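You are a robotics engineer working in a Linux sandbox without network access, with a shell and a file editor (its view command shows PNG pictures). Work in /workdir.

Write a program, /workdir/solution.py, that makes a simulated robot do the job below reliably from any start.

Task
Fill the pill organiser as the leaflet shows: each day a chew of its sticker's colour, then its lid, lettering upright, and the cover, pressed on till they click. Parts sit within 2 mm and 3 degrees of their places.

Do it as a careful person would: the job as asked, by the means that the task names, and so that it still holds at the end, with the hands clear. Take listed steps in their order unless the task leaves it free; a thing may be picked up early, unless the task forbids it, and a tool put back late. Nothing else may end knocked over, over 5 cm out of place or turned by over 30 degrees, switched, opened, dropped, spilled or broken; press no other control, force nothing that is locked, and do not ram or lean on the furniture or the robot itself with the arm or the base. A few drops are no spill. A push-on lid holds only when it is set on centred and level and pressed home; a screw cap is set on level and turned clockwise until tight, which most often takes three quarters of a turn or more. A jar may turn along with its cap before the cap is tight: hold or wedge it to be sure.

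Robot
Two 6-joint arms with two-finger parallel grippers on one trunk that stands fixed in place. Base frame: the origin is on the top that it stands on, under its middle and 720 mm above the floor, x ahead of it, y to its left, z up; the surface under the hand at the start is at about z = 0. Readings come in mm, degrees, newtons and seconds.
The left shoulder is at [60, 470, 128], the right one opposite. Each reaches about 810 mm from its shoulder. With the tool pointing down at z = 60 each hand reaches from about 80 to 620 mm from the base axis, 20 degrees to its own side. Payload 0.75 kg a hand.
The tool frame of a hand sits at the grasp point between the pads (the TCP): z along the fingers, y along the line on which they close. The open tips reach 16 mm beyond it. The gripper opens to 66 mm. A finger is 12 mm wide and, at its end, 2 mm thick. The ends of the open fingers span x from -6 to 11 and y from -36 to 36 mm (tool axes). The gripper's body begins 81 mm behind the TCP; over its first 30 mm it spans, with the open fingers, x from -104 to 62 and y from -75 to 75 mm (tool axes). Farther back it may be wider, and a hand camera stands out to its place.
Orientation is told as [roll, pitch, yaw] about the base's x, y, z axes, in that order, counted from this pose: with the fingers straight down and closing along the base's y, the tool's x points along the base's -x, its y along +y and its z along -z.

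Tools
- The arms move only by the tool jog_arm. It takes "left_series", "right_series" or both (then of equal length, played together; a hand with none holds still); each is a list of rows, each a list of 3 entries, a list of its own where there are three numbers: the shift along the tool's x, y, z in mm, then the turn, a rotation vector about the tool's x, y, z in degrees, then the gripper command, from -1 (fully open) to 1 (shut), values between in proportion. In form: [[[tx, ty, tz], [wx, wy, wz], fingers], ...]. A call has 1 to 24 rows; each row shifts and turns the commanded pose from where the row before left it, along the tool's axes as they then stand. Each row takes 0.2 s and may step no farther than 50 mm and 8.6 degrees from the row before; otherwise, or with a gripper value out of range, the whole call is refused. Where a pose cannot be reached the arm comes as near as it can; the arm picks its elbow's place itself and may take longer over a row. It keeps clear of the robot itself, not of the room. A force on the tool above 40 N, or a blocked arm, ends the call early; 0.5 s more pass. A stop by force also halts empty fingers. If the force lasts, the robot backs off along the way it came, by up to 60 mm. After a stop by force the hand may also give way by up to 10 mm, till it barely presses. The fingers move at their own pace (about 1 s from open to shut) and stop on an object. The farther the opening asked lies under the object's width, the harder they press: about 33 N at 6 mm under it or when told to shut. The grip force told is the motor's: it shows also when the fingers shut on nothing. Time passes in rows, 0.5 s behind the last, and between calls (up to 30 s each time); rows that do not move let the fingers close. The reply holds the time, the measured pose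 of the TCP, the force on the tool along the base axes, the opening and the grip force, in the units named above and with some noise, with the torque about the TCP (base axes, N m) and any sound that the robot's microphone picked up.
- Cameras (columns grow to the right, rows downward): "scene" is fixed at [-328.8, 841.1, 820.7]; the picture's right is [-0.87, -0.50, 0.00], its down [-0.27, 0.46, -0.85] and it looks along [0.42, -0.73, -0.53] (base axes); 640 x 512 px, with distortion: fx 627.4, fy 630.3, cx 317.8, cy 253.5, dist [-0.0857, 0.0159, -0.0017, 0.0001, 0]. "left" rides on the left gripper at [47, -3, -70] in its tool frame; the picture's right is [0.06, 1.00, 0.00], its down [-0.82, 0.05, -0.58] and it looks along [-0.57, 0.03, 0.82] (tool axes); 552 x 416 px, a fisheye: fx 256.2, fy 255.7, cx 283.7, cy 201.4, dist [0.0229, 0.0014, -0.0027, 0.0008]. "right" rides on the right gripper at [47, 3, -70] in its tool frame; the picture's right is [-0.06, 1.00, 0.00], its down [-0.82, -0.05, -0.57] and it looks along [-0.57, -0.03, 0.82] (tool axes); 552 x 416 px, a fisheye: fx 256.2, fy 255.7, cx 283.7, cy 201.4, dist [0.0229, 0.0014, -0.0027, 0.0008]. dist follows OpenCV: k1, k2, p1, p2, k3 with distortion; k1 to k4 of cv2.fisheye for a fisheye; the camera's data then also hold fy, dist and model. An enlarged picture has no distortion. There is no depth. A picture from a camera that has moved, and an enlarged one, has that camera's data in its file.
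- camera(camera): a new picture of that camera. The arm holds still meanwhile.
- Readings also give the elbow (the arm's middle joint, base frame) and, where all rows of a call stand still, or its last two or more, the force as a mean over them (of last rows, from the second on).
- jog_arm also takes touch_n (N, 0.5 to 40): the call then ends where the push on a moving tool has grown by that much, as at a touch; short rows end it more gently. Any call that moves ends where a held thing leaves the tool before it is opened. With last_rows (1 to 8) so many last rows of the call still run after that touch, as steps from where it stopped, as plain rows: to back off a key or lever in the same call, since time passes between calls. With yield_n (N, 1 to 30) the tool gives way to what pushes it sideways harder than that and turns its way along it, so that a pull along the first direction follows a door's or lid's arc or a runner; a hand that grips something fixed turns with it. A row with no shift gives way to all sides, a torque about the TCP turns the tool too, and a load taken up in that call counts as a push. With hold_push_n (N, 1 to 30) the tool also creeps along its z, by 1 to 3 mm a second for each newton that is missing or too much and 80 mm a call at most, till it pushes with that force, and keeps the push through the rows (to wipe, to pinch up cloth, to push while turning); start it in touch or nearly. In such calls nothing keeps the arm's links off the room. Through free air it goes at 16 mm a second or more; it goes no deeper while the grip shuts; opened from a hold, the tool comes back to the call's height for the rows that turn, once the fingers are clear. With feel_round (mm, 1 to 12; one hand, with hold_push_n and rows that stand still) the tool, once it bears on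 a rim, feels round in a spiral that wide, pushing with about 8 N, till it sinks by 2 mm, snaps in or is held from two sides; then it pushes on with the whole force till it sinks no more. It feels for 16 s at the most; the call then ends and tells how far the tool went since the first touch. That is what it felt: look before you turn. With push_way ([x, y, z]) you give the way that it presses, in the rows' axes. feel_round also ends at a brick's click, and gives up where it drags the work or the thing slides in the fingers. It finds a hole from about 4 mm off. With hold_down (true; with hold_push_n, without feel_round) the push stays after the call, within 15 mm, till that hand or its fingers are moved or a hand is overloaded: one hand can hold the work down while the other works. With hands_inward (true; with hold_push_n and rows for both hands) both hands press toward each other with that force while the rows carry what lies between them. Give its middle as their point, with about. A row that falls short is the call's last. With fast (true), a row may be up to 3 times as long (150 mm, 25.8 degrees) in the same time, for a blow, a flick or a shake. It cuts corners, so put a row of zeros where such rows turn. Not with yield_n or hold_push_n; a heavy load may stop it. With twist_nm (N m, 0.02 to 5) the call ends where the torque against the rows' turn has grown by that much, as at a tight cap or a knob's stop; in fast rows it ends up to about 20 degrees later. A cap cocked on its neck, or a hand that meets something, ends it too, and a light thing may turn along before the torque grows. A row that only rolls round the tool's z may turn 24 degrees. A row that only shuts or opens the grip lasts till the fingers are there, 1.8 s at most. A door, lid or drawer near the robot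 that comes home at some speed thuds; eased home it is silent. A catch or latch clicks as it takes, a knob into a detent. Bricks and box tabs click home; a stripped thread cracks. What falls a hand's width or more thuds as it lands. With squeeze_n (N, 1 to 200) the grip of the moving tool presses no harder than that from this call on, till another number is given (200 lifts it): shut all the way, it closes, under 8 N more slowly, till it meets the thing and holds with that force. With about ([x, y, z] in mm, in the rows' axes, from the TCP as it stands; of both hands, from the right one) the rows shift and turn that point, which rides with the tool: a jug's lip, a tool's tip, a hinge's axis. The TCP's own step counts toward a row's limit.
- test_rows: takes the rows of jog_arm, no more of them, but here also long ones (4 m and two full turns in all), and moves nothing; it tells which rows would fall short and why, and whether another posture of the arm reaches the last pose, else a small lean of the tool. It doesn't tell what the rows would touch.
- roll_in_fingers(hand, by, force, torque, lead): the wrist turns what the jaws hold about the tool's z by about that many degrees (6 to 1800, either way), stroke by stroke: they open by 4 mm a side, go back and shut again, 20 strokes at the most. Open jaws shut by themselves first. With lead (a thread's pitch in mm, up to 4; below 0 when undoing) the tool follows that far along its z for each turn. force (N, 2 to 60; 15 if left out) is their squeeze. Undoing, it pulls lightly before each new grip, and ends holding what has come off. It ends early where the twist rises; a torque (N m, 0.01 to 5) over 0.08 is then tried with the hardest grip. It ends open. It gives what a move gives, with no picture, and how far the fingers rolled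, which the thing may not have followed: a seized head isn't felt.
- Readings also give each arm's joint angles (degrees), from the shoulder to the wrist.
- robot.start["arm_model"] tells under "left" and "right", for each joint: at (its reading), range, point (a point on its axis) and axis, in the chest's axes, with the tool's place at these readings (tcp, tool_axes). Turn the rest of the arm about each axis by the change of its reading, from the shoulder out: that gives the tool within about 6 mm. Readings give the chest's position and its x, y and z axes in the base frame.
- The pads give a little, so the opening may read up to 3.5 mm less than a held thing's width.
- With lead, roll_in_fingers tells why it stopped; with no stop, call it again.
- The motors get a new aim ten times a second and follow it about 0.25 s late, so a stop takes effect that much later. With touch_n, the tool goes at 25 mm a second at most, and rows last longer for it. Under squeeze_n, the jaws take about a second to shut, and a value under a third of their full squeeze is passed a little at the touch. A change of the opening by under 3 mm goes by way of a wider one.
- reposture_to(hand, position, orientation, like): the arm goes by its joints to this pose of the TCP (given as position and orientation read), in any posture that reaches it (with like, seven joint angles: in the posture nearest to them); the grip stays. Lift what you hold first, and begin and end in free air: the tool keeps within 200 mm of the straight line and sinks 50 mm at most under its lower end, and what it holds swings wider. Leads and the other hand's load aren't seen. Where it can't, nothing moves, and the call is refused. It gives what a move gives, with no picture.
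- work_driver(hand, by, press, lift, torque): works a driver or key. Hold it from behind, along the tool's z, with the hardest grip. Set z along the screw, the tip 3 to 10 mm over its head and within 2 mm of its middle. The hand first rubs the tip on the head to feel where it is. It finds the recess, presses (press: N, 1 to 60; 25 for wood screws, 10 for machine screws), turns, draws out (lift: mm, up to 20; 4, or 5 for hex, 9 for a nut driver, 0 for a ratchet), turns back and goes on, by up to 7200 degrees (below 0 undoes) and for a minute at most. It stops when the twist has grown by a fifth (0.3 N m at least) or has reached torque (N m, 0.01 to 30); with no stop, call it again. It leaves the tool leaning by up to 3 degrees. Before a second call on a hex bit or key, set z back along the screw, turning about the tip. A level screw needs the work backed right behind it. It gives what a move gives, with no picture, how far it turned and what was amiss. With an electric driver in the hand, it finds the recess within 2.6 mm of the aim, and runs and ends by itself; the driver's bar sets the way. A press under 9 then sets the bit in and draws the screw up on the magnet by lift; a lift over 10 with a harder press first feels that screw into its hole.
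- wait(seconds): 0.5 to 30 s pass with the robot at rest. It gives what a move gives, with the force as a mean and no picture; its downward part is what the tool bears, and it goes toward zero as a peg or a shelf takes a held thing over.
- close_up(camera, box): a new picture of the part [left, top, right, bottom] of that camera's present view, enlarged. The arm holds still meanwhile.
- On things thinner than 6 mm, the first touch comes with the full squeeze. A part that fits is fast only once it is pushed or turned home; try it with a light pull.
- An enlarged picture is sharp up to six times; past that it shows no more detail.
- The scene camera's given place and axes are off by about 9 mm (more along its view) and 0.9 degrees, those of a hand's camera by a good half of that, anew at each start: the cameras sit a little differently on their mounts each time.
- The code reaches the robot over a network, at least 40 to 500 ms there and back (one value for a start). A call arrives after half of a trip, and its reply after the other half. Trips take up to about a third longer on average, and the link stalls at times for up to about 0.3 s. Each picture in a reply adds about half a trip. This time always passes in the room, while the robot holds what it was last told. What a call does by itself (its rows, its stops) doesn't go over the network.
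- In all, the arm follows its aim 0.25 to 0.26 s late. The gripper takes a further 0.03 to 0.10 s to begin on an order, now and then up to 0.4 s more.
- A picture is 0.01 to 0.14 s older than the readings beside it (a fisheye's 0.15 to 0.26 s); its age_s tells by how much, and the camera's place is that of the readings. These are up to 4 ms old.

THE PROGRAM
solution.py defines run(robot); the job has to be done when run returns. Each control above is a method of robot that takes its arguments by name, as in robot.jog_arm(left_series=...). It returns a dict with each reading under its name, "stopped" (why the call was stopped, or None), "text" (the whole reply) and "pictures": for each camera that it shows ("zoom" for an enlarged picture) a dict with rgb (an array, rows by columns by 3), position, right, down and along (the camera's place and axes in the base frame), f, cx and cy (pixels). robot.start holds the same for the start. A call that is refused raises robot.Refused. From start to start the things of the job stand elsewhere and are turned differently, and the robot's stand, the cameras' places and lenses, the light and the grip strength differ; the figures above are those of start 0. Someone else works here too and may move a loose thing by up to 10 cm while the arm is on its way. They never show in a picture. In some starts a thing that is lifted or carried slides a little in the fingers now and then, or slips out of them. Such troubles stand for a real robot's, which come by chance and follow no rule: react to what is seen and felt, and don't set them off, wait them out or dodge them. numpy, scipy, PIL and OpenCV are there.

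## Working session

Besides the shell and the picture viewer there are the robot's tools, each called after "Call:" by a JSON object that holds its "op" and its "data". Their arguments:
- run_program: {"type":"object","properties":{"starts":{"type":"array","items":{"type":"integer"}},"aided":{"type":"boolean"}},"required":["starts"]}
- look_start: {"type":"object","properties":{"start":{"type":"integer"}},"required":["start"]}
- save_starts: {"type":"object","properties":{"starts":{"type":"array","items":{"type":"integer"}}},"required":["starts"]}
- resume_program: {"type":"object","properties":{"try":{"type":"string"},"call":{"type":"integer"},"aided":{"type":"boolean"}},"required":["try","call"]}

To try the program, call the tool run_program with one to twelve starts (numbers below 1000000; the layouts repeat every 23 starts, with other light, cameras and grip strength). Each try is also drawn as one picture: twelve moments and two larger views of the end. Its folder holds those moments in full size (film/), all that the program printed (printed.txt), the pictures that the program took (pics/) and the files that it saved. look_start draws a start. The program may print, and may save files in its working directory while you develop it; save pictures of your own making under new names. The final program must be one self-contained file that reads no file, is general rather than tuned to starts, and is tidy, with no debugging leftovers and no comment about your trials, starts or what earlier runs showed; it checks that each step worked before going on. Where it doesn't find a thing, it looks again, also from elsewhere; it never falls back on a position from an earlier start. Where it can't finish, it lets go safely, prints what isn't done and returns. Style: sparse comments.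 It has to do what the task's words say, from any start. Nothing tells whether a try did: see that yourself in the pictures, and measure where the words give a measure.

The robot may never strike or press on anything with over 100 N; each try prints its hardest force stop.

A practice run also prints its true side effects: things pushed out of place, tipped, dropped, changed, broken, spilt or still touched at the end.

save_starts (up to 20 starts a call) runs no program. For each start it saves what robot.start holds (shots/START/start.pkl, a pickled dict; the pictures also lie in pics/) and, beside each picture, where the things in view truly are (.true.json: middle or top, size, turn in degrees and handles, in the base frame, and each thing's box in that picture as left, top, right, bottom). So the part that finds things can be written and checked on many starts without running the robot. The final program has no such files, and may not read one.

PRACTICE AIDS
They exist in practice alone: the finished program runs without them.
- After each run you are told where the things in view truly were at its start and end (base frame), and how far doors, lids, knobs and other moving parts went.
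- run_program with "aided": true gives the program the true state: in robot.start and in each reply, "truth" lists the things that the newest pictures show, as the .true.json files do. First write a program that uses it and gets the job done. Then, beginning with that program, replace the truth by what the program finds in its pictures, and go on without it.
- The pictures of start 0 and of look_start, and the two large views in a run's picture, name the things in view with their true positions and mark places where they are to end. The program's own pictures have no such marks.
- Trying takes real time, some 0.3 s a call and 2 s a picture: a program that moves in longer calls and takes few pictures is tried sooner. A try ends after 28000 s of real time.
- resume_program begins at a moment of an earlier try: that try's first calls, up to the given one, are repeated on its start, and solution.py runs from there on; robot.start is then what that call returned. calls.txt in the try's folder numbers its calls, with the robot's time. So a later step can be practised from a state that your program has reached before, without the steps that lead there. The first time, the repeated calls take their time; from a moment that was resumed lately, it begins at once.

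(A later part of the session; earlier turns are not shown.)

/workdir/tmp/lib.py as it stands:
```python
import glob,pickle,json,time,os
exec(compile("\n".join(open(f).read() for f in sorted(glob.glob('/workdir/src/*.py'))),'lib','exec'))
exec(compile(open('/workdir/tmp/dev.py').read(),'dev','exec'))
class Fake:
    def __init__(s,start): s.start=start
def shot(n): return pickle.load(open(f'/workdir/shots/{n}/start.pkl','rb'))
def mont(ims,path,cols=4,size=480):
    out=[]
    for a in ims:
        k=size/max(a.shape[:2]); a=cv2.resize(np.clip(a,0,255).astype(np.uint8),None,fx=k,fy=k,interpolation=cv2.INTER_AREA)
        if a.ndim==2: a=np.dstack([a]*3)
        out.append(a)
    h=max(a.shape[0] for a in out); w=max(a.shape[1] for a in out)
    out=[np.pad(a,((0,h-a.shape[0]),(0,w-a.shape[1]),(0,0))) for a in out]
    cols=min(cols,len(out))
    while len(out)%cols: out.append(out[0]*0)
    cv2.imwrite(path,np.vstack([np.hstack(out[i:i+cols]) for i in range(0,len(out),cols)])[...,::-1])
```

```bash
cd /workdir; cat src/60_job.py
```

```text
# ---------------------------------------------------------------- the job

# Where a hand looks from: x, y, z, yaw, pitch.
OUTLOOKS = {"right": [(330, -100, 200, 0, 10), (400, -200, 250, 90, 10), (300, -120, 150, 160, 0), (200, -130, 250, 90, 15),
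                      (150, -330, 270, 90, 10), (440, -400, 270, 0, 10), (250, -470, 270, 0, 10)],
            "left": [(290, 20, 190, -10, 10), (370, 120, 240, -90, 10), (270, 10, 150, -160, 0), (170, 130, 260, -90, 15),
                     (200, 330, 270, -90, 10), (400, 280, 270, -20, 10)]}
SHIFTS = [(0, 0, 0, 0, 0), (-40, 40, 30, 35, 5), (30, 20, -20, -35, -5)]
# Heights of the fingertips.
TRAVEL, HOVER, DEEPEST = 72, 65, 17.8


def outlook(x, y, z, yaw, pitch):
    return flat(x, y, z, yaw * DEG) @ pose(axes=turn((0, pitch * DEG, 0)) @ DOWN)


def surroundings(organiser, seat):
    return apply(organiser @ pose((0, seat[1, 3], 17)), corners((42, 54), 18))


def near_seat(off, share):
    """Whether a part is within this share of what is allowed."""
    return np.less(apart(off, np.eye(4)), (2 * share, 3 * DEG * share)).all()


class Job:
    def __init__(self, robot):
        self.robot, self.arms = robot, [Arm(robot, side) for side in OUTLOOKS]
        self.arm, self.out = self.arms[0], set(self.arms)
        self.reckoning = self.table = self.planner = self.held = None
        self.colours, self.lids_on, self.flaws = [], [], []
        self.steps = [(CHEW, day) for day in range(7)] + [(LID, day) for day in range(7)] + [(COVER, 3)]

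    @property
    def organiser(self):
        return self.reckoning.organiser

    def park(self, arm):
        arm.travel(outlook(300, 0.9 * arm.shoulder[1], 250, 0, 0), 130)
        self.out.discard(arm)

    def use(self, arm):
        for other in self.out - {arm}:
            self.park(other)
        self.arm, self.out = arm, {arm}

    # ------------------------------------------------------------ looking round

    def tour(self, shift):
        eyes = []
        for arm in self.arms:
            self.use(arm)
            for view in OUTLOOKS[arm.side]:
                target = outlook(*(view + np.multiply(shift, (1, np.sign(arm.shoulder[1]), 1, 1, 1))))
                if arm.can_travel(target, 130):
                    arm.travel(target, 130)
                    eyes.append(arm.look())
        return eyes

    def survey(self):
        for arm in self.arms:
            arm.find_fingers()
        eyes = []
        for shift in SHIFTS:
            eyes += self.tour(shift)
            if found := first_sight(eyes):
                break
        else:
            raise Impasse("the organiser was not found")
        eye, fit = found
        self.reckoning = Reckoning(self.arms, eye.place @ fit.pose)
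        self.table = Table(self.reckoning)
        self.planner = Planner(self.arms, self.table)
        eyes.sort(key=lambda other: (other is not eye, other.arm is not eye.arm))
        near = [eye for eye in eyes if self.sight_organiser(eye) is not None]
        self.reckoning.rework()
        for arm in self.arms:
            arm.white = white_balance([eye for eye in near if eye.arm is arm], self.organiser)
        for eye in eyes:
            eye.rgb /= eye.arm.white
        self.take_stock(eyes)
        self.colours = [sticker_colour(near, self.organiser, day) for day in range(7)]

    def take_stock(self, eyes):
        for eye in eyes:
            eye.place = eye.arm.camera(eye.q)
            eye.blockers = np.vstack([eye.blockers, carried(inv(eye.place) @ self.organiser, ORGANISER, -0.5)])
            self.table.note(eye)
        for cover in spot_cover(eyes, self.organiser):
            self.table.merge(cover)

    def find(self, kind, name):
        for shift in SHIFTS[1:] + SHIFTS[:1]:
            if not self.table.candidates(kind, name):
                self.take_stock(self.tour(shift))
        if not self.table.candidates(kind, name):
            raise Impasse(f"no {name} {kind.name} was found")
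        return self.table.candidates(kind, name)

    def sight_organiser(self, eye, guess=None, blockers=()):
        """The organiser's pose as this picture shows it, or None."""
        arm, pivot = eye.arm, np.array([0, 0, 20.0])
        doubt = self.reckoning.doubt(arm, eye.q, self.organiser, pivot)
        seen = inv(arm.camera(eye.q)) @ (self.organiser if guess is None else guess)
        lids = [carried(seen @ LID.seat(day), LID.solid, 1) for day in self.lids_on]
        options = {"pivot": pivot, "blockers": np.vstack([eye.blockers, *blockers, *lids])}
        reach = np.linalg.norm(doubt[:2])
        fit = max((Fit(eye, organiser_edges, seen, k * doubt, min(30, times * reach), **options)
                   for k, times in ((2, 3), (3, 4.5), (4, 6))), key=lambda fit: fit.score)
        if doubt[1] > 6:
            fit = slide_along(eye, fit, 2 * doubt)
        if fit.share < 0.55 or fit.count < 60:
            return None
        if guess is None and not self.reckoning.learn(arm, eye.q, fit):
            return None
        eye.place = arm.camera(eye.q)
        return eye.place @ fit.pose

    def measure(self, eye, part, place, sigma, reach, blockers=None):
        """Fits the part's outline, starting from where it is thought to be."""
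        kind, (x, y) = part.kind, part.kind.half
        inside, seen = eye.colours(apply(place, patch((-0.8 * x, 0.8 * x), (-0.75 * y, 0.75 * y), kind.top, 15)))
        ring = apply(place, frame(-x - 12, x + 12, -y - 12, y + 12, kind.top / 2, 2)[:, :3])
        outside, around = eye.colours(ring)
        if seen.sum() < 20 or around.sum() < 8:
            raise Trouble(f"the {part} is out of view")
        inside, outside = inside[seen], outside[around]
        tint = eye.haze(inside, outside) if kind is COVER else eye.tint(vivid(inside), dull(outside))
        return Fit(eye, kind.edges, inv(eye.place) @ place, sigma, reach, kind.pivot, tint, blockers)

    def recognise(self, eye, part, place, sigma, reach, blockers=None):
        """The pose of a part that has been seen closely before: by its lettering, or else by its outline."""
        if part.lettering:
            seen, likeness = part.lettering.match(eye, inv(eye.place) @ place, sigma, reach)
            if likeness > 0.7:
                return eye.place @ seen
        fit = self.measure(eye, part, place, sigma, reach, blockers)
        return eye.place @ fit.pose if fit.share > 0.45 else None

    # ------------------------------------------------------------ picking up

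    def still_there(self, part):
        """Looks down on the part, and notes what else has changed nearby."""
        kind, name, planned = part.kind, part.name, part.place
        part.weight = min(part.weight, 0.3)
        self.table.note(self.arm.look())
        if kind is not COVER and part.weight <= 0.3:
            self.table.forget(part)
        return (part in self.table.parts and (part.kind, part.name) == (kind, name)
                and np.less(apart(part.place, planned), (10, 20 * DEG)).all())

    def locate(self, part, sigma, reach, learn=True):
        arm, kind = self.arm, part.kind
        eye = arm.look(None if kind is COVER else apply(part.place, corners(kind.half, kind.top, 16)))
        fit = self.measure(eye, part, part.place, sigma, reach)
        if fit.share < 0.55:
            self.table.forget(part)
            raise Trouble(f"the {part} is not where it was")
        if learn:
            self.reckoning.learn(arm, eye.q, fit, loose=True)
        found = arm.camera() @ fit.pose
        part.place = pose(apply(found, kind.pivot), levelled(found)[:3, :3]) @ pose(-kind.pivot)
        part.lettering = Lettering(eye, kind, inv(arm.camera()) @ part.place) if kind is CHEW else None

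    def pick(self, part):
        arm, kind, grasp = self.arm, part.kind, part.hold.grasp
        self.locate(part, spread((6, 6, 3), (1, 1, 6)), 9)
        arm.travel(raised(part.place @ grasp, kind.depth + 8), HOVER)
        self.locate(part, spread((3, 3, 1.5), (0.6, 0.6, 3)), 4)
        arm.settle(raised(part.place @ grasp, kind.depth + 4), within=1.5)
        arm.move(raised(part.place @ grasp, 1))
        for again in (True, True, False):
            arm.settle(part.place @ grasp)
            if kind is CHEW:
                self.locate(part, spread((1.5, 1.5, 0.4), (0.3, 0.3, 2)), 3, learn=False)
            self.grip(part)
            x, y, z = (grasp @ part.grip)[:3, 3]
            if not again or np.linalg.norm((x / 2, y / 2, z)) < 0.3 * kind.depth:
                return self.table.forget(part)
            self.held = None
            arm.fingers(part.hold.opening)

    def grip(self, part):
        arm, grasp = self.arm, part.hold.grasp
        arm.fingers(0, part.kind.squeeze)
        if not self.gripping(part):
            self.table.forget(part)
            raise Trouble(f"the {part} was missed")
        # The fingers centre the part and square it up.
        x, _, z, _, pitch, _ = unstep(pose(-TIP) @ inv(arm.hand) @ part.place @ grasp @ pose(TIP))
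        part.grip, self.held = pose(TIP) @ step([x, 0, z, 0, pitch, 0]) @ pose(-TIP) @ inv(grasp), part

    def gripping(self, part):
        return self.arm.opening == 0 and -4.5 < self.arm.gap - part.hold.width < 2.5

    def check_grip(self, eye):
        """Sees how the part lies in the fingers."""
        arm, part = self.arm, self.held
        thought = arm.hand @ part.grip
        loose = spread((0.8, 2, 2), (3, 1, 1)) if part.hold.across else spread((2, 0.8, 2), (1, 3, 1))
        found = self.recognise(eye, part, thought, spread(0.4, 0.7) if part.lettering else loose, 5)
        if found is not None and part.lettering and np.linalg.norm((found - thought)[:3, 3]) > 1:
            found = self.recognise(eye, part, thought, loose, 5)
        if found is None or not self.gripping(part):
            raise Trouble(f"the {part} has shifted in the fingers")
        part.grip = inv(arm.hand) @ found

    # ------------------------------------------------------------ putting down

    def carry(self, place, above):
        arm, part = self.arm, self.held
        arm.travel(raised(place, above) @ inv(part.grip), TRAVEL)
        if not self.gripping(part):
            raise Trouble(f"the {part} slipped out")

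    def sight(self, seat, organiser=None):
        """Compares the held part with the organiser in one picture; gives the organiser's pose."""
        arm, part = self.arm, self.held
        kind, near = part.kind, self.organiser if organiser is None else organiser
        if kind is COVER:
            eye, held = arm.look(), []
        else:
            eye = arm.look(np.vstack([apply(arm.hand @ part.grip, corners(kind.half, kind.top, 5)), surroundings(near, seat)]))
            self.check_grip(eye)
            held = [carried(inv(eye.place) @ arm.hand @ part.grip, kind.solid, 1)]
        organiser = self.sight_organiser(eye, organiser, held)
        if organiser is None:
            raise Trouble("the organiser is not seen well enough")
        return organiser

    def steer(self, place, above, within, tries=14):
        grip = self.held.grip
        slack = (0.5, 40, 90) if self.held.kind is COVER else (0.5 if above else 1, 10, 25)
        self.arm.settle(raised(place, above) @ inv(grip), grip[:3, 3], within, slack, tries)

    def let_go(self, opening):
        self.arm.fingers(opening)
        self.held = None
        self.arm.lift(HOVER)

    def put_down(self, place):
        arm, part = self.arm, self.held
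        self.carry(place, 8)
        self.check_grip(arm.look(apply(arm.hand @ part.grip, corners(part.kind.half, part.kind.top, 16))))
        self.steer(place, 2, 1.5)
        self.steer(place, 0, 1.0, 3)
        part.place, part.weight = flat(*(arm.hand @ part.grip)[:2, 3], 0, heading(arm.hand @ part.grip)), 1.0
        self.table.parts.append(part)
        self.let_go(part.hold.opening)

    def inspect(self, part, seat, day):
        """The organiser's pose, and that of the part as seen from its seat."""
        arm = self.arm
        eye = arm.look(surroundings(self.organiser, seat))
        organiser = self.sight_organiser(eye, self.organiser)
        if organiser is None:
            return None, None
        walls = [carried(inv(eye.place) @ organiser, cell_walls(day), 0.3)] if part.kind is CHEW else []
        found = self.recognise(eye, part, organiser @ seat, spread((3, 3, 0.2), (0.4, 0.4, 4)), 8, np.vstack([eye.blockers, *walls]))
        return organiser, None if found is None else inv(organiser @ seat) @ found

    def touch_down(self, seat, organiser):
        """Lowers the chew till it is on the cell's floor, or sinks no further."""
        arm, part, heights = self.arm, self.held, [np.inf]
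        for _ in range(3):
            self.steer(organiser @ seat, 0, 0.8, 1)
            organiser = self.sight(seat, organiser)
            heights.append((inv(organiser @ seat) @ arm.hand @ part.grip)[2, 3])
            if heights[-1] < 1:
                break
            if heights[-2] - 0.4 < heights[-1] < 2.5:
                # It is blocked, so it lies a little further along the line of sight than it seemed to.
                ray = (arm.hand @ part.grip - arm.camera())[:3, 3]
                part.grip = inv(arm.hand) @ pose(-ray / ray[2] * (heights[-1] - 0.3)) @ arm.hand @ part.grip
                break
        return organiser

    def set_chew(self, seat, organiser):
        """Even a short fall makes a chew bounce, but fingers that open too deep in the cell jam in its rim."""
        arm, part = self.arm, self.held
        for _ in range(4):
            self.steer(organiser @ seat, 2.5, 0.7, 8)
            organiser = self.touch_down(seat, organiser)
            off, tips = inv(organiser @ seat) @ arm.hand @ part.grip, apply(inv(organiser) @ arm.hand, TIP)[2]
            if near_seat(off, 0.55) and off[2, 3] < 1.5 or tips < DEEPEST:
                break
        if tips < DEEPEST:
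            self.steer(organiser @ seat, off[2, 3] + DEEPEST + 1 - tips, 0.7)
        arm.fingers(arm.gap + 3.2)
        if arm.gap < arm.opening - 1.1:
            arm.fingers(arm.gap - 0.5)
        self.held = None
        arm.lift(HOVER)

    def seat_chew(self, seat, day):
        arm, part = self.arm, self.held
        self.carry(self.organiser @ seat, RIM - FLOOR + 7)
        organiser = self.sight(seat)
        arm.move(raised(organiser @ seat, 7) @ inv(part.grip), 7)
        self.set_chew(seat, self.sight(seat, organiser))
        for again in (True, True, True, False):
            organiser, off = self.inspect(part, seat, day)
            if off is None or near_seat(off, 0.85) or not again:
                return off is not None and near_seat(off, 1)
            if (organiser := self.regrip(part, seat, day, organiser, off)) is None:
                self.let_go(arm.opening)
            else:
                self.set_chew(seat, organiser)

    def regrip(self, part, seat, day, organiser, off):
        """Takes the chew again in its cell. The hand leans toward the cell's middle, to clear the rim."""
        arm = self.arm

        def hand(above):
            side = off[1, 3]
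            tips = pose((0, -np.clip(side / 4, -0.5, 0.5), CHEW_TOP - CHEW.depth + above))
            lean = pose(axes=turn((np.clip(side / 28, -0.2, 0.2), 0, 0))) @ pose((0, 0, CHEW.depth - CHEW_TOP))
            return organiser @ seat @ flat(*off[:2, 3], 0, heading(off)) @ tips @ lean @ part.hold.grasp

        arm.fingers(part.hold.width + 4.4)
        arm.move(hand(10), 8)
        organiser, off = self.inspect(part, seat, day)
        if off is None:
            return None
        arm.settle(hand(6), within=0.6)
        arm.settle(hand(2.5), within=0.8, tries=2)
        arm.settle(hand(0), within=0.8, tries=2)
        part.place = organiser @ seat @ off
        if apply(inv(part.place) @ arm.hand, TIP)[2] > CHEW_TOP - 2.3:
            return None
        self.grip(part)
        return organiser

    def snap_on(self, seat, clearance, force):
        arm, part = self.arm, self.held
        if part.kind is COVER:
            arm.move(raised(arm.hand, 12))
            self.check_grip(arm.look())
        self.carry(self.organiser @ seat, clearance + 7)
        organiser = None
        for _ in range(3):
            organiser = self.sight(seat, organiser)
            arm.move(raised(organiser @ seat, clearance + 2.5) @ inv(part.grip), 8)
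            if part.kind is COVER:
                organiser = self.sight(seat, organiser)
            self.steer(organiser @ seat, clearance + 2, 0.9)
            arm.follow(arm.straight(arm.q, raised(organiser @ seat, 1.5) @ inv(part.grip), 3))
            if not arm.clicked:
                arm.press(force)
            if arm.clicked:
                return self.let_go(part.hold.opening)
            arm.move(raised(organiser @ seat, clearance + 7) @ inv(part.grip), 8)
        raise Trouble(f"the {part} did not click")

    # ------------------------------------------------------------ the steps

    def reaches(self, hand):
        clear = self.arm.can_travel(hand, TRAVEL)
        if not clear:
            self.planner.shun(self.arm, hand, 20)
        return clear

    def attempt(self, kind, day):
        """One try at a step; True once the part is in its place."""
        name = {CHEW: self.colours[day], LID: DAYS[day], COVER: "clear"}[kind]
        part, part.hold, part.place, goal = self.planner.plan(self.find(kind, name), self.organiser @ kind.seat(day))
        arm, grasp, seat = part.hold.arm, part.hold.grasp, inv(self.organiser) @ goal
        self.use(arm)
        if not self.reaches(part.place @ grasp):
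            return False
        arm.opening = part.hold.opening
        arm.travel(part.place @ grasp, TRAVEL, descend=False)
        if not self.still_there(part) or not self.reaches(goal @ grasp):
            return False
        self.planner.shun(arm, part.place @ grasp, 2)
        self.pick(part)
        if goal[2, 3] == 0:
            self.put_down(goal)
            return False
        if kind is CHEW:
            if not self.seat_chew(seat, day):
                self.flaws.append(f"{DAYS[day]}'s chew is off the middle of its cell")
        elif kind is LID:
            self.snap_on(seat, PLUG, 15)
            self.lids_on.append(day)
            self.inspect(part, seat, day)
        else:
            self.snap_on(seat, RIM - PLUG + LID_TOP - SHOULDER, 20)
        return True

    def recover(self):
        """Puts down what is held, and looks at what lies below the hand."""
        arm, part = self.arm, self.held
        if part and self.gripping(part):
            rests = sorted(self.planner.rests(part), key=lambda rest: rest[0] + strain(arm, rest[1] @ inv(part.grip)))
            self.put_down(rests[0][1])
        else:
            self.let_go(max(arm.gap + 4, arm.opening))
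            self.table.note(arm.look())

    def work(self):
        self.survey()
        while self.steps:
            troubles = 0
            for _ in range(40):
                try:
                    if self.attempt(*self.steps[0]):
                        break
                except Trouble as trouble:
                    print(trouble)
                    if (troubles := troubles + 1) > 8:
                        raise
                    self.recover()
            else:
                raise Impasse("no way of holding the part works")
            self.steps.pop(0)


def run(robot):
    job = Job(robot)
    try:
        job.work()
    except (Trouble, Impasse, robot.Refused) as trouble:
        print("Stopped:", trouble)
    for arm in list(job.out):
        job.park(arm)
```

```bash
cd /workdir; cat tmp/dev.py tmp/trace.py tmp/mk.sh tmp/ov.py tmp/sub.py; ls runs/ | tail -8; ls runs/024_start29 | head -20
```

```text
import pickle,time,traceback
np.set_printoptions(precision=1,suppress=True,linewidth=200)
def draw(eye,fits,text='',z=1):
    im=eye.rgb*min(3,200/max(np.percentile(eye.rgb,98),1))
    im=np.ascontiguousarray(cv2.resize(im.clip(0,255).astype(np.uint8),None,fx=z,fy=z,interpolation=cv2.INTER_CUBIC))
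    for f in fits:
        if not f.count: continue
        at=(eye.project(apply(f.pose,f.edges[:,:3]))+.5)*z-.5
        for p,a in zip(at,f.agree): cv2.circle(im,(int(p[0]*16),int(p[1]*16)),14,(0,255,0) if a else (255,0,0),-1,cv2.LINE_AA,4)
    cv2.putText(im,text,(4,16),0,.5,(255,255,0),1,cv2.LINE_AA)
    return im
def vec(T): return unstep(T)/np.r_[1,1,1,DEG,DEG,DEG]
class Rec:
    def __init__(s,robot):
        s.r=robot; s.start=robot.start; s.log=[('start',{},robot.start)]; s.Refused=robot.Refused; s.hook=None
    def __getattr__(s,n):
        def f(**k):
            t=time.time()
            r=getattr(s.r,n)(**k); r['_dt']=time.time()-t; s.log.append((n,k,{**r,'pictures':{c:{**p,'rgb':cv2.imencode('.png',p['rgb'])[1]} for c,p in (r.get('pictures') or {}).items()}}))
            if s.hook: s.hook(n,k,r)
            return r
        return f
    def save(s): pickle.dump(s.log,open('log.pkl','wb'))
# development wrapper: writes trace.txt and overlays, prints little
import resource
_run=run; TR=[]; EYES=[]; JOB=[]; STOP_AFTER=None; DIAG=True
def tr(*a): TR.append(f'[{len(JOB[0].robot.log)-1 if JOB else 0}] '+' '.join(str(x) for x in a))
_print=print
def print(*a): tr('PRINT',*a); _print(f'[{len(JOB[0].robot.log)-1}]',*[str(x)[:150] for x in a])
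_Fi=Fit.__init__
def _fi(s,eye,shape,guess,*a,**k):
    _Fi(s,eye,shape,guess,*a,**k); s.guess=guess; eye.__dict__.setdefault('fits',{})[getattr(shape,'__name__','')]=s
Fit.__init__=_fi
_look=Arm.look
def _lk(s,*a):
    if JOB[0].table: flush()
    e=_look(s,*a); e.n=len(s.robot.log)-1; EYES.append(e); return e
def flush():
    for e in EYES: cv2.imwrite(f'o{e.n:04d}.jpg',draw(e,getattr(e,'fits',{}).values(),str(e.n))[...,::-1])
    EYES.clear(); open('trace.txt','w').write('\n'.join(TR)+'\n')
Arm.look=_lk
def wrapm(cls,name,after):
    f=getattr(cls,name)
    def g(s,*a,**k):
        r=f(s,*a,**k); after(s,r,*a,**k); return r
    setattr(cls,name,g)
def truths(job,key):
    for n,k,r in job.robot.log[::-1]:
        if r.get('truth') and n in('camera','close_up'): return [t for t in r['truth'] if key in t['name']]
    return []
def ftxt(f): return 'none' if f is None else f'{f.share:.2f} {f.count} {vec(pose(-f.pivot)@inv(f.guess)@f.pose@pose(f.pivot))}'
wrapm(Job,'measure',lambda s,r,eye,part,*a,**k:tr('  measure',part,ftxt(r)))
wrapm(Lettering,'match',lambda s,r,eye,guess,*a:tr('  letter',f'{r[1]:.2f}',vec(pose((0,0,-s.top))@inv(guess)@r[0]@pose((0,0,s.top)))))
wrapm(Job,'sight_organiser',lambda s,r,eye,*a,**k:tr('  org',r is not None,ftxt(eye.fits['organiser_edges'])))
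wrapm(Job,'sight',lambda s,r,seat,*a,**k:tr('  on seat',vec(inv(r@seat)@s.arm.hand@s.held.grip)))
wrapm(Arm,'settle',lambda s,r,*a,**k:tr('  settle',round(r,2)))
wrapm(Planner,'plan',lambda s,r,*a:tr('PLAN',r[0],r[1].arm.side,(r[1].yaw,r[1].tilt),vec(r[2])[[0,1,5]],'->',vec(r[3])[[0,1,2,5]]))
wrapm(Arm,'can_travel',lambda s,r,*a:r or tr('  REFUSED',s.side,s.robot.log[-1][2]['text'][:120].replace('\n',' ')))
wrapm(Job,'still_there',lambda s,r,part:r or tr('  MOVED',part,part in s.table.parts,vec(part.place)[[0,1,5]]))
wrapm(Job,'grip',lambda s,r,part:tr('  grip',part,s.arm.gap,vec(part.hold.grasp@part.grip)))
wrapm(Job,'survey',lambda s,r:tr('SURVEY',vec(s.organiser),s.colours,[(str(p),*[int(v) for v in p.place[:2,3]],round(float(p.weight),2)) for p in s.table.parts]))
RES=[]
_fg=Arm.fingers
def _fing(s,*a,**k):
    h=s.hand; r=_fg(s,*a,**k); tr('  fingers',round(s.opening,1),'gap',s.gap,'moved',vec(pose(-TIP)@inv(h)@s.hand@pose(TIP)),'elbow',int(s.q[2]/DEG)); return r
Arm.fingers=_fing
_rec=Job.recover; NREC=[0]; MAXREC=5
def _recover(s):
    NREC[0]+=1
    if NREC[0]>MAXREC: raise KeyboardInterrupt('too many troubles')
    _rec(s)
Job.recover=_recover
_tour=Job.tour; NT=[0]; MAXT=4
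def _tr(s,*a):
    NT[0]+=1; tr('TOUR',NT[0])
    if NT[0]>MAXT: raise KeyboardInterrupt('too many tours')
    return _tour(s,*a)
Job.tour=_tr
def _insp(s,r,part,seat,day):
    o=truths(s,'pill org'); t=''; r=r[1]
    if o:
        O=flat(*o[0]['centre'][:2],0,(o[0]['yaw']+90)*DEG); c=apply(O@seat,(0,0,0))
        ts=sorted(truths(s,part.kind.name),key=lambda t:np.hypot(*(t['centre'][:2]-c[:2])))
        if ts: t=f"truth {(np.array(ts[0]['centre'])-[*c[:2],0])@(O@seat)[:3,:3]} yaw {wrap(ts[0]['yaw']-o[0]['yaw'],90):.0f} tilt {ts[0].get('tilt')}"
    tr('SEEN',part,day,None if r is None else vec(r),t); RES.append(f"{part.kind.name[0]}{day}:"+('?' if r is None else f"{np.hypot(*r[:2,3]):.1f}/{abs(heading(r))/DEG:.1f}"))
wrapm(Job,'inspect',_insp)
def _att(s,r,kind,day):
    if r: tr('DONE',kind.name,day)
    if r and STOP_AFTER==(kind.name,day): raise Impasse('stop')
wrapm(Job,'attempt',_att)
_ji=Job.__init__
def _jinit(s,r): _ji(s,r); JOB.append(s); SETUP(s)
Job.__init__=_jinit
def SETUP(job): pass
def run(robot):
    R=Rec(robot)
    def hook(n,k,r):
        if r.get('stopped') or r.get('heard'): tr('  EVENT',r.get('heard'),str(r.get('stopped'))[:130])
    R.hook=hook; t0=time.time()
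    try: _run(R)
    except BaseException: _print(traceback.format_exc()[-400:])
    finally:
        _print(' '.join(r for r in RES if r[0]=='c' or '?' in r),'left',len(JOB[0].steps),'calls',len(R.log),'clock',[r['clock'] for _,_,r in R.log if 'clock' in r][-1],'real',int(time.time()-t0),'MB',resource.getrusage(0).ru_maxrss//1024)
        flush()
        R.save()
#!/bin/bash
# usage: mk.sh experiment.py  -> solution.py
cd /workdir; for f in src/*.py; do cat $f; done > solution.py; cat tmp/dev.py "$@" >> solution.py; python3 -m py_compile solution.py
import sys,glob,cv2,numpy as np
import os; os.path.exists('/workdir/tmp/a.png') and os.remove('/workdir/tmp/a.png')
exec(open('/workdir/tmp/lib.py').read())
d=f'/workdir/runs/{sys.argv[1]}'; fs=sorted(glob.glob(d+'/o*.jpg')); num=lambda f:int(f[-8:-4])
if ',' in sys.argv[2]: fs=[f for f in fs if num(f) in [int(x) for x in sys.argv[2].split(',') if x]]
else: fs=[f for f in fs if num(f)>=int(sys.argv[2])][:int(sys.argv[3]) if len(sys.argv)>3 else 8]
mont([cv2.imread(f)[...,::-1] for f in fs],'/workdir/tmp/a.png',4 if len(fs)>6 else 3,420 if len(fs)>6 else 500)
def sub(p,*pairs):
    s=open(p).read()
    for a,b in zip(pairs[::2],pairs[1::2]):
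        if isinstance(a,tuple): i=s.index(a[0]); s=s[:i]+b+s[s.index(a[1],i):]
        else:
            assert a in s,(p,a); s=s.replace(a,b)
    open(p,'w').write(s)
023_start27
023_start35
024_start24
024_start25
024_start27
024_start28
024_start29
024_start35
calls.txt
film
film.png
log.pkl
o0001.jpg
o0002.jpg
o0006.jpg
o0009.jpg
o0012.jpg
o0015.jpg
o0018.jpg
o0021.jpg
o0024.jpg
o0028.jpg
o0031.jpg
o0034.jpg
o0037.jpg
o0040.jpg
o0043.jpg
o0046.jpg
```

```bash
cd /workdir; cat tmp/rp.py tmp/lib.py tmp/t31.py; grep -n "brown" runs/024_start29/trace.txt | head -60
```

```text
# replays a run with the present sources and dumps its pictures with their fits
exec(open('/workdir/tmp/lib.py').read())
exec(open('/workdir/tmp/trace.py').read())
import sys
class Done(BaseException): pass
class Replay:
    Refused=KeyError
    def __init__(s,log,n): s.L=log[:n]; s.start=log[0][2]; s.log=[log[0]]
    def __getattr__(s,n):
        def f(**k):
            if len(s.log)>=len(s.L) or s.L[len(s.log)][0]!=n: raise Done
            s.log.append(s.L[len(s.log)]); r=s.log[-1][2]; return {**r,'pictures':{c:{**p,'rgb':cv2.imdecode(p['rgb'],1)} for c,p in r['pictures'].items()}}
        return f
R=Replay(pickle.load(open(f'runs/{sys.argv[1]}/log.pkl','rb')),int(sys.argv[2]))
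_m=Job.measure
def m(s,eye,part,place,*a,**k):
    r=_m(s,eye,part,place,*a,**k); eye.part=(part.kind.name,part.name,r.guess,r.pose,s.held is not None); return r
Job.measure=m
try: _run(R)
except Done: pass
_print(len(R.log))
out=[]
for e in EYES:
    o=getattr(e,'fits',{}).get('organiser_edges')
    out.append(dict(n=e.n,white=e.arm.white,place=e.place,blockers=e.blockers,part=getattr(e,'part',None),org=o.pose if o and o.share>.6 else None,picture=list(R.log[e.n][2]['pictures'].values())[0],truth=R.log[e.n][2].get('truth')))
pickle.dump(out,open(f'runs/{sys.argv[1]}/eyes.pkl','wb'))
import glob,pickle,json,time,os
exec(compile("\n".join(open(f).read() for f in sorted(glob.glob('/workdir/src/*.py'))),'lib','exec'))
exec(compile(open('/workdir/tmp/dev.py').read(),'dev','exec'))
class Fake:
    def __init__(s,start): s.start=start
def shot(n): return pickle.load(open(f'/workdir/shots/{n}/start.pkl','rb'))
def mont(ims,path,cols=4,size=480):
    out=[]
    for a in ims:
        k=size/max(a.shape[:2]); a=cv2.resize(np.clip(a,0,255).astype(np.uint8),None,fx=k,fy=k,interpolation=cv2.INTER_AREA)
        if a.ndim==2: a=np.dstack([a]*3)
        out.append(a)
    h=max(a.shape[0] for a in out); w=max(a.shape[1] for a in out)
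    out=[np.pad(a,((0,h-a.shape[0]),(0,w-a.shape[1]),(0,0))) for a in out]
    cols=min(cols,len(out))
    while len(out)%cols: out.append(out[0]*0)
    cv2.imwrite(path,np.vstack([np.hstack(out[i:i+cols]) for i in range(0,len(out),cols)])[...,::-1])
exec(open('/workdir/tmp/rp.py').read().split('R=Replay')[0])
R=Replay(pickle.load(open(f'runs/{sys.argv[1]}/log.pkl','rb')),int(sys.argv[2])); out=[]
_so=Job.sight_organiser
def so(s,eye,guess=None,blockers=()):
    d=s.reckoning.doubt(eye.arm,eye.q,s.organiser,np.array([0,0,20.]))
    r=_so(s,eye,guess,blockers); f=eye.fits['organiser_edges']
    if f.share<.7 and eye.model is None: out.append((eye.n,R.log[eye.n][2]['pictures']['zoom'],f.guess,f.blockers,d,f.share))
    return r
Job.sight_organiser=so
try: _run(R)
except Done: pass
_print(len(R.log),[(o[0],round(o[-1],2)) for o in out]); pickle.dump(out,open(f'tmp/org_{sys.argv[1]}.pkl','wb'))
15:[43] SURVEY [320.7 -86.7   0.    0.    0.    0.9] ['pink', 'brown', 'pink', 'green', 'brown', 'pink', 'green'] [('Friday lid', 302, -363, 0.55), ('brown chew', 324, 137, 0.96), ('Sunday lid', 197, -196, 0.84), ('Tuesday lid', 224, 278, 0.06), ('Thursday lid', 360, -252, 0.8), ('pink chew', 463, 91, 0.75), ('brown chew', 145, -16, 0.72), ('Wednesday lid', 199, -102, 0.69), ('pink chew', 387, 94, 0.91), ('green chew', 413, 178, 0.93), ('pink chew', 419, 135, 0.92), ('Monday lid', 58, -214, 0.59), ('green chew', 163, 264, 0.67), ('Tuesday lid', 393, -526, 0.49), ('Saturday lid', 570, -352, 0.55), ('clear cover', 448, -72, 0.53)]
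40:[67] PLAN brown chew left (0, 0) [324.4 137.7  45. ] -> [331.9 -14.9   9.   90.9]
41:[72]   measure brown chew 0.96 112 [ 0.8  0.2 -2.6 -0.4 -0.4 -1. ]
42:[74]   measure brown chew 0.99 120 [ 0.1 -0.1  1.4  0.  -0.1 -0.1]
45:[80]   measure brown chew 0.99 122 [ 0.2  0.   0.2  0.  -0.  -0.3]
47:[81]   grip brown chew 17.3 [ 0.2  0.  -0.4  0.  -0.3  0. ]
66:[93] SEEN brown chew 1 [-0.2 -0.4 -0.6  0.   0.6  0. ] 
121:[177] PLAN brown chew right (0, 0) [145.7 -16.3  -0. ] -> [ 334.2 -123.7    9.    90.8]
122:[184]   measure brown chew 0.98 122 [ 0.2  0.1 -0.6 -0.6 -0.2 -1.1]
123:[186]   measure brown chew 0.96 120 [-0.6 -0.8  1.4 -0.2 -0.  -0. ]
126:[200]   measure brown chew 0.99 123 [-0.5 -0.4 -0.1 -0.1 -0.   0.2]
128:[201] PRINT the brown chew was missed
130:[204] PLAN brown chew right (0, 0) [143.1 -20.4  90. ] -> [ 334.2 -123.6    9.    90.8]
131:[209]   measure brown chew 0.91 101 [ 0.8  0.1 -2.4  0.8 -0.3 -1.2]
132:[211]   measure brown chew 0.98 120 [-1.3  0.6  2.2  0.6  0.   0.1]
135:[215]   measure brown chew 0.99 123 [-0.2  0.1  0.   0.  -0.   0. ]
137:[216] PRINT the brown chew was missed
139:[219] PLAN brown chew right (0, 0) [148.2 -20.6 180. ] -> [ 334.3 -123.6    9.    90.8]
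140:[224]   measure brown chew 0.98 122 [-0.5 -0.  -0.7  0.1  0.4 -1.1]
141:[226]   measure brown chew 0.96 120 [ 0.   0.9  1.4 -0.   0.2 -0. ]
144:[233]   measure brown chew 0.99 123 [-0.1 -0.2  0.4 -0.   0.  -0.1]
146:[234] PRINT the brown chew was missed
148:[237] PLAN brown chew right (0, 8) [147.9 -15.5  90. ] -> [ 334.3 -123.6    9.    90.8]
149:[242]   measure brown chew 1.00 124 [ 0.6 -0.2 -1.9  0.1 -1.1 -1.2]
150:[244]   measure brown chew 0.92 103 [-1.1  0.6  1.8  0.3  0.1  0.2]
153:[249]   measure brown chew 0.93 105 [-0.   0.   0.4  0.  -0.  -0.4]
155:[250] PRINT the brown chew was missed
159:[290] PLAN brown chew right (0, 8) [148.4 -17.7 180. ] -> [ 334.3 -123.6    9.    90.8]
160:[297]   measure brown chew 0.85 98 [-1.   0.3  2.7  0.3 -0.2 -0.9]
161:[299]   measure brown chew 0.87 110 [-0.1  0.3 -0.3 -0.1  0.  -0. ]
164:[304]   measure brown chew 0.91 114 [ 0.1  0.1  0.1 -0.   0.  -0. ]
166:[305] PRINT the brown chew was missed
170:[346] PLAN brown chew right (0, 8) [148.1 -17.   -0. ] -> [ 334.2 -123.6    9.    90.8]
171:[352]   measure brown chew 0.97 121 [-0.3 -0.2  1.1  0.4 -1.  -1.3]
172:[354]   measure brown chew 0.99 123 [-0.1 -0.9 -0.6  0.3  0.1  0.2]
175:[360]   measure brown chew 0.98 122 [-0.3 -0.2  0.   0.   0.1  0.2]
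177:[361] PRINT the brown chew was missed
```

```bash
cd /workdir; sed -n 121,178p runs/024_start29/trace.txt; grep -n -B8 "missed" runs/024_start24/trace.txt runs/024_start28/trace.txt runs/024_start35/trace.txt | cut -d/ -f2- | cut -c1-190
```

```text
[177] PLAN brown chew right (0, 0) [145.7 -16.3  -0. ] -> [ 334.2 -123.7    9.    90.8]
[184]   measure brown chew 0.98 122 [ 0.2  0.1 -0.6 -0.6 -0.2 -1.1]
[186]   measure brown chew 0.96 120 [-0.6 -0.8  1.4 -0.2 -0.  -0. ]
[188]   settle 0.31
[199]   settle 1.18
[200]   measure brown chew 0.99 123 [-0.5 -0.4 -0.1 -0.1 -0.   0.2]
[201]   fingers 0.0 gap 0.0 moved [-0.1 -0.4 -0.6  0.1 -0.  -0.1] elbow 89
[201] PRINT the brown chew was missed
[202]   fingers 4.0 gap 4.1 moved [-0.  -0.1 -0.3  0.  -0.   0. ] elbow 89
[204] PLAN brown chew right (0, 0) [143.1 -20.4  90. ] -> [ 334.2 -123.6    9.    90.8]
[209]   measure brown chew 0.91 101 [ 0.8  0.1 -2.4  0.8 -0.3 -1.2]
[211]   measure brown chew 0.98 120 [-1.3  0.6  2.2  0.6  0.   0.1]
[212]   settle 0.99
[214]   settle 0.69
[215]   measure brown chew 0.99 123 [-0.2  0.1  0.   0.  -0.   0. ]
[216]   fingers 0.0 gap 0.0 moved [ 0.3 -0.2  0.3  0.1  0.1 -0. ] elbow 87
[216] PRINT the brown chew was missed
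[217]   fingers 4.0 gap 4.1 moved [-0.3 -0.3  0.2 -0.  -0.1 -0. ] elbow 87
[219] PLAN brown chew right (0, 0) [148.2 -20.6 180. ] -> [ 334.3 -123.6    9.    90.8]
[224]   measure brown chew 0.98 122 [-0.5 -0.  -0.7  0.1  0.4 -1.1]
[226]   measure brown chew 0.96 120 [ 0.   0.9  1.4 -0.   0.2 -0. ]
[227]   settle 1.26
[232]   settle 0.5
[233]   measure brown chew 0.99 123 [-0.1 -0.2  0.4 -0.   0.  -0.1]
[234]   fingers 0.0 gap 0.0 moved [-0.9 -0.5 -0.   0.2 -0.3  0. ] elbow 87
[234] PRINT the brown chew was missed
[235]   fingers 4.0 gap 4.1 moved [ 0.1  0.1 -0.1 -0.1  0.   0. ] elbow 87
[237] PLAN brown chew right (0, 8) [147.9 -15.5  90. ] -> [ 334.3 -123.6    9.    90.8]
[242]   measure brown chew 1.00 124 [ 0.6 -0.2 -1.9  0.1 -1.1 -1.2]
[244]   measure brown chew 0.92 103 [-1.1  0.6  1.8  0.3  0.1  0.2]
[245]   settle 0.8
[248]   settle 0.65
[249]   measure brown chew 0.93 105 [-0.   0.   0.4  0.  -0.  -0.4]
[250]   fingers 0.0 gap 0.3 moved [-0.5 -0.4 -0.1  0.1 -0.1 -0.1] elbow 78
[250] PRINT the brown chew was missed
[251]   fingers 4.3 gap 5.1 moved [-0.5  0.3 -0.1 -0.1  0.  -0.1] elbow 78
[253] TOUR 2
[265]   REFUSED right taken
[290] PLAN brown chew right (0, 8) [148.4 -17.7 180. ] -> [ 334.3 -123.6    9.    90.8]
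[297]   measure brown chew 0.85 98 [-1.   0.3  2.7  0.3 -0.2 -0.9]
[299]   measure brown chew 0.87 110 [-0.1  0.3 -0.3 -0.1  0.  -0. ]
[300]   settle 1.17
[303]   settle 0.64
[304]   measure brown chew 0.91 114 [ 0.1  0.1  0.1 -0.   0.  -0. ]
[305]   fingers 0.0 gap 0.3 moved [-0.2 -0.4 -0.3  0.1 -0.1  0. ] elbow 89
[305] PRINT the brown chew was missed
[306]   fingers 4.3 gap 4.8 moved [-0.  -0.1 -0.   0.   0.   0. ] elbow 89
[308] TOUR 3
[321]   REFUSED right taken
[346] PLAN brown chew right (0, 8) [148.1 -17.   -0. ] -> [ 334.2 -123.6    9.    90.8]
[352]   measure brown chew 0.97 121 [-0.3 -0.2  1.1  0.4 -1.  -1.3]
[354]   measure brown chew 0.99 123 [-0.1 -0.9 -0.6  0.3  0.1  0.2]
[355]   settle 0.53
[359]   settle 0.59
[360]   measure brown chew 0.98 122 [-0.3 -0.2  0.   0.   0.1  0.2]
[361]   fingers 0.0 gap 0.0 moved [ 1.9 -0.5 -0.1  0.1  0.4  0.1] elbow 87
[361] PRINT the brown chew was missed
024_start24/trace.txt-281-[396]   settle 0.69
024_start24/trace.txt-282-[397]   measure pink chew 1.00 124 [-0.3 -0.2 -0.2  0.1  0.  -0. ]
024_start24/trace.txt-283-[398]   fingers 0.0 gap 17.3 moved [ 1.5  1.1 -3.7 -0.3  0.3 -0. ] elbow 33
024_start24/trace.txt-284-[398]   grip pink chew 17.3 [ 0.5  0.  -4.1  0.   0.2  0. ]
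024_start24/trace.txt-285-[399]   fingers 31.0 gap 31.3 moved [-0.3 -0.7  0.9  0.2 -0.   0. ] elbow 33
024_start24/trace.txt-286-[409]   settle 2.91
024_start24/trace.txt-287-[410]   measure pink chew 1.00 124 [-0.1  0.5  0.   0.1  0.   0.2]
024_start24/trace.txt-288-[411]   fingers 0.0 gap 0.0 moved [ 0.9  0.4 -3.7 -0.1  0.1 -0. ] elbow 32
024_start24/trace.txt:289:[411] PRINT the pink chew was missed
--
024_start24/trace.txt-301-[482]   settle 0.35
024_start24/trace.txt-302-[483]   measure pink chew 1.00 124 [-0.4  1.4  0.3 -0.1 -0.  -0.3]
024_start24/trace.txt-303-[484]   fingers 0.0 gap 17.7 moved [ 0.4 -0.5 -1.8  0.2  0.1 -0. ] elbow 32
024_start24/trace.txt-304-[484]   grip pink chew 17.7 [-0.4  0.  -1.5  0.   0.7  0. ]
024_start24/trace.txt-305-[485]   fingers 31.0 gap 30.6 moved [-0.7  0.9  3.  -0.2 -0.1 -0.1] elbow 33
024_start24/trace.txt-306-[495]   settle 3.18
024_start24/trace.txt-307-[496]   measure pink chew 1.00 124 [-0.2 -1.5  0.1 -0.1 -0.   0.2]
024_start24/trace.txt-308-[497]   fingers 0.0 gap 0.0 moved [ 0.8 -0.1 -4.1 -0.  -0.   0.2] elbow 30
024_start24/trace.txt:309:[497] PRINT the pink chew was missed
--
024_start24/trace.txt-311-[500] TOUR 3
024_start24/trace.txt-312-[541] PLAN pink chew right (0, 8) [250.6 105.4 -63.4] -> [ 326.8 -163.     9.    89.4]
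024_start24/trace.txt-313-[547]   measure pink chew 0.89 102 [ 0.2 -0.1 -1.2  0.6 -0.6 -0.7]
024_start24/trace.txt-314-[549]   measure pink chew 0.98 122 [-1.   0.9  1.4 -0.3  0.1 -0.2]
024_start24/trace.txt-315-[552]   settle 1.03
024_start24/trace.txt-316-[563]   settle 5.21
024_start24/trace.txt-317-[564]   measure pink chew 1.00 124 [ 0.1 -0.3 -0.2  0.1  0.   0.1]
024_start24/trace.txt-318-[565]   fingers 0.0 gap 0.0 moved [ 0.4 -0.4  0.2  0.1  0.1  0. ] elbow 31
024_start24/trace.txt:319:[565] PRINT the pink chew was missed
--
024_start28/trace.txt-343-[522] SEEN Saturday lid 5 [ 0.6 -0.2  0.1 -0.  -0.1 -0.2] 
024_start28/trace.txt-344-[522] DONE lid 5
024_start28/trace.txt-345-[522] PLAN Sunday lid right (0, 0) [ 440.9 -246.6   98.1] -> [ 330.9 -250.3   29.   -90.5]
024_start28/trace.txt-346-[528]   measure Sunday lid 0.88 185 [-0.5  0.4  0.4 -0.1 -0.1 -0.1]
024_start28/trace.txt-347-[530]   measure Sunday lid 0.71 125 [-1.8 -2.9 -0.6  0.1  0.  -0.9]
024_start28/trace.txt-348-[532]   settle 1.46
024_start28/trace.txt-349-[540]   settle 0.44
024_start28/trace.txt-350-[541]   fingers 0.0 gap 0.0 moved [ 0.5 -0.1  0.1  0.1  0.2  0. ] elbow 93
024_start28/trace.txt:351:[541] PRINT the Sunday lid was missed
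--
024_start35/trace.txt-285-[385] SEEN green chew 6 [-0.7  0.3 -0.5 -0.2  0.6 -0.5] 
024_start35/trace.txt-286-[385] DONE chew 6
024_start35/trace.txt-287-[385] PLAN Monday lid right (0, 15) [ 346.7 -441.8   14. ] -> [327.5  15.8  29.  -90.4]
024_start35/trace.txt-288-[390]   measure Monday lid 0.90 159 [-0.2  0.5  0.7 -0.4 -0.1  0. ]
024_start35/trace.txt-289-[392]   measure Monday lid 0.79 159 [-2.6 -1.1 -0.7 -0.  -0.  -0.6]
024_start35/trace.txt-290-[393]   settle 0.93
024_start35/trace.txt-291-[400]   settle 0.51
024_start35/trace.txt-292-[401]   fingers 0.0 gap 0.0 moved [-0.3 -0.1 -0.3  0.  -0.   0. ] elbow 119
024_start35/trace.txt:293:[401] PRINT the Monday lid was missed
```

```bash
cd /workdir; python3 tmp/ov.py 024_start29 186,200,203,211,215,218,
```

```text
(no output)
```

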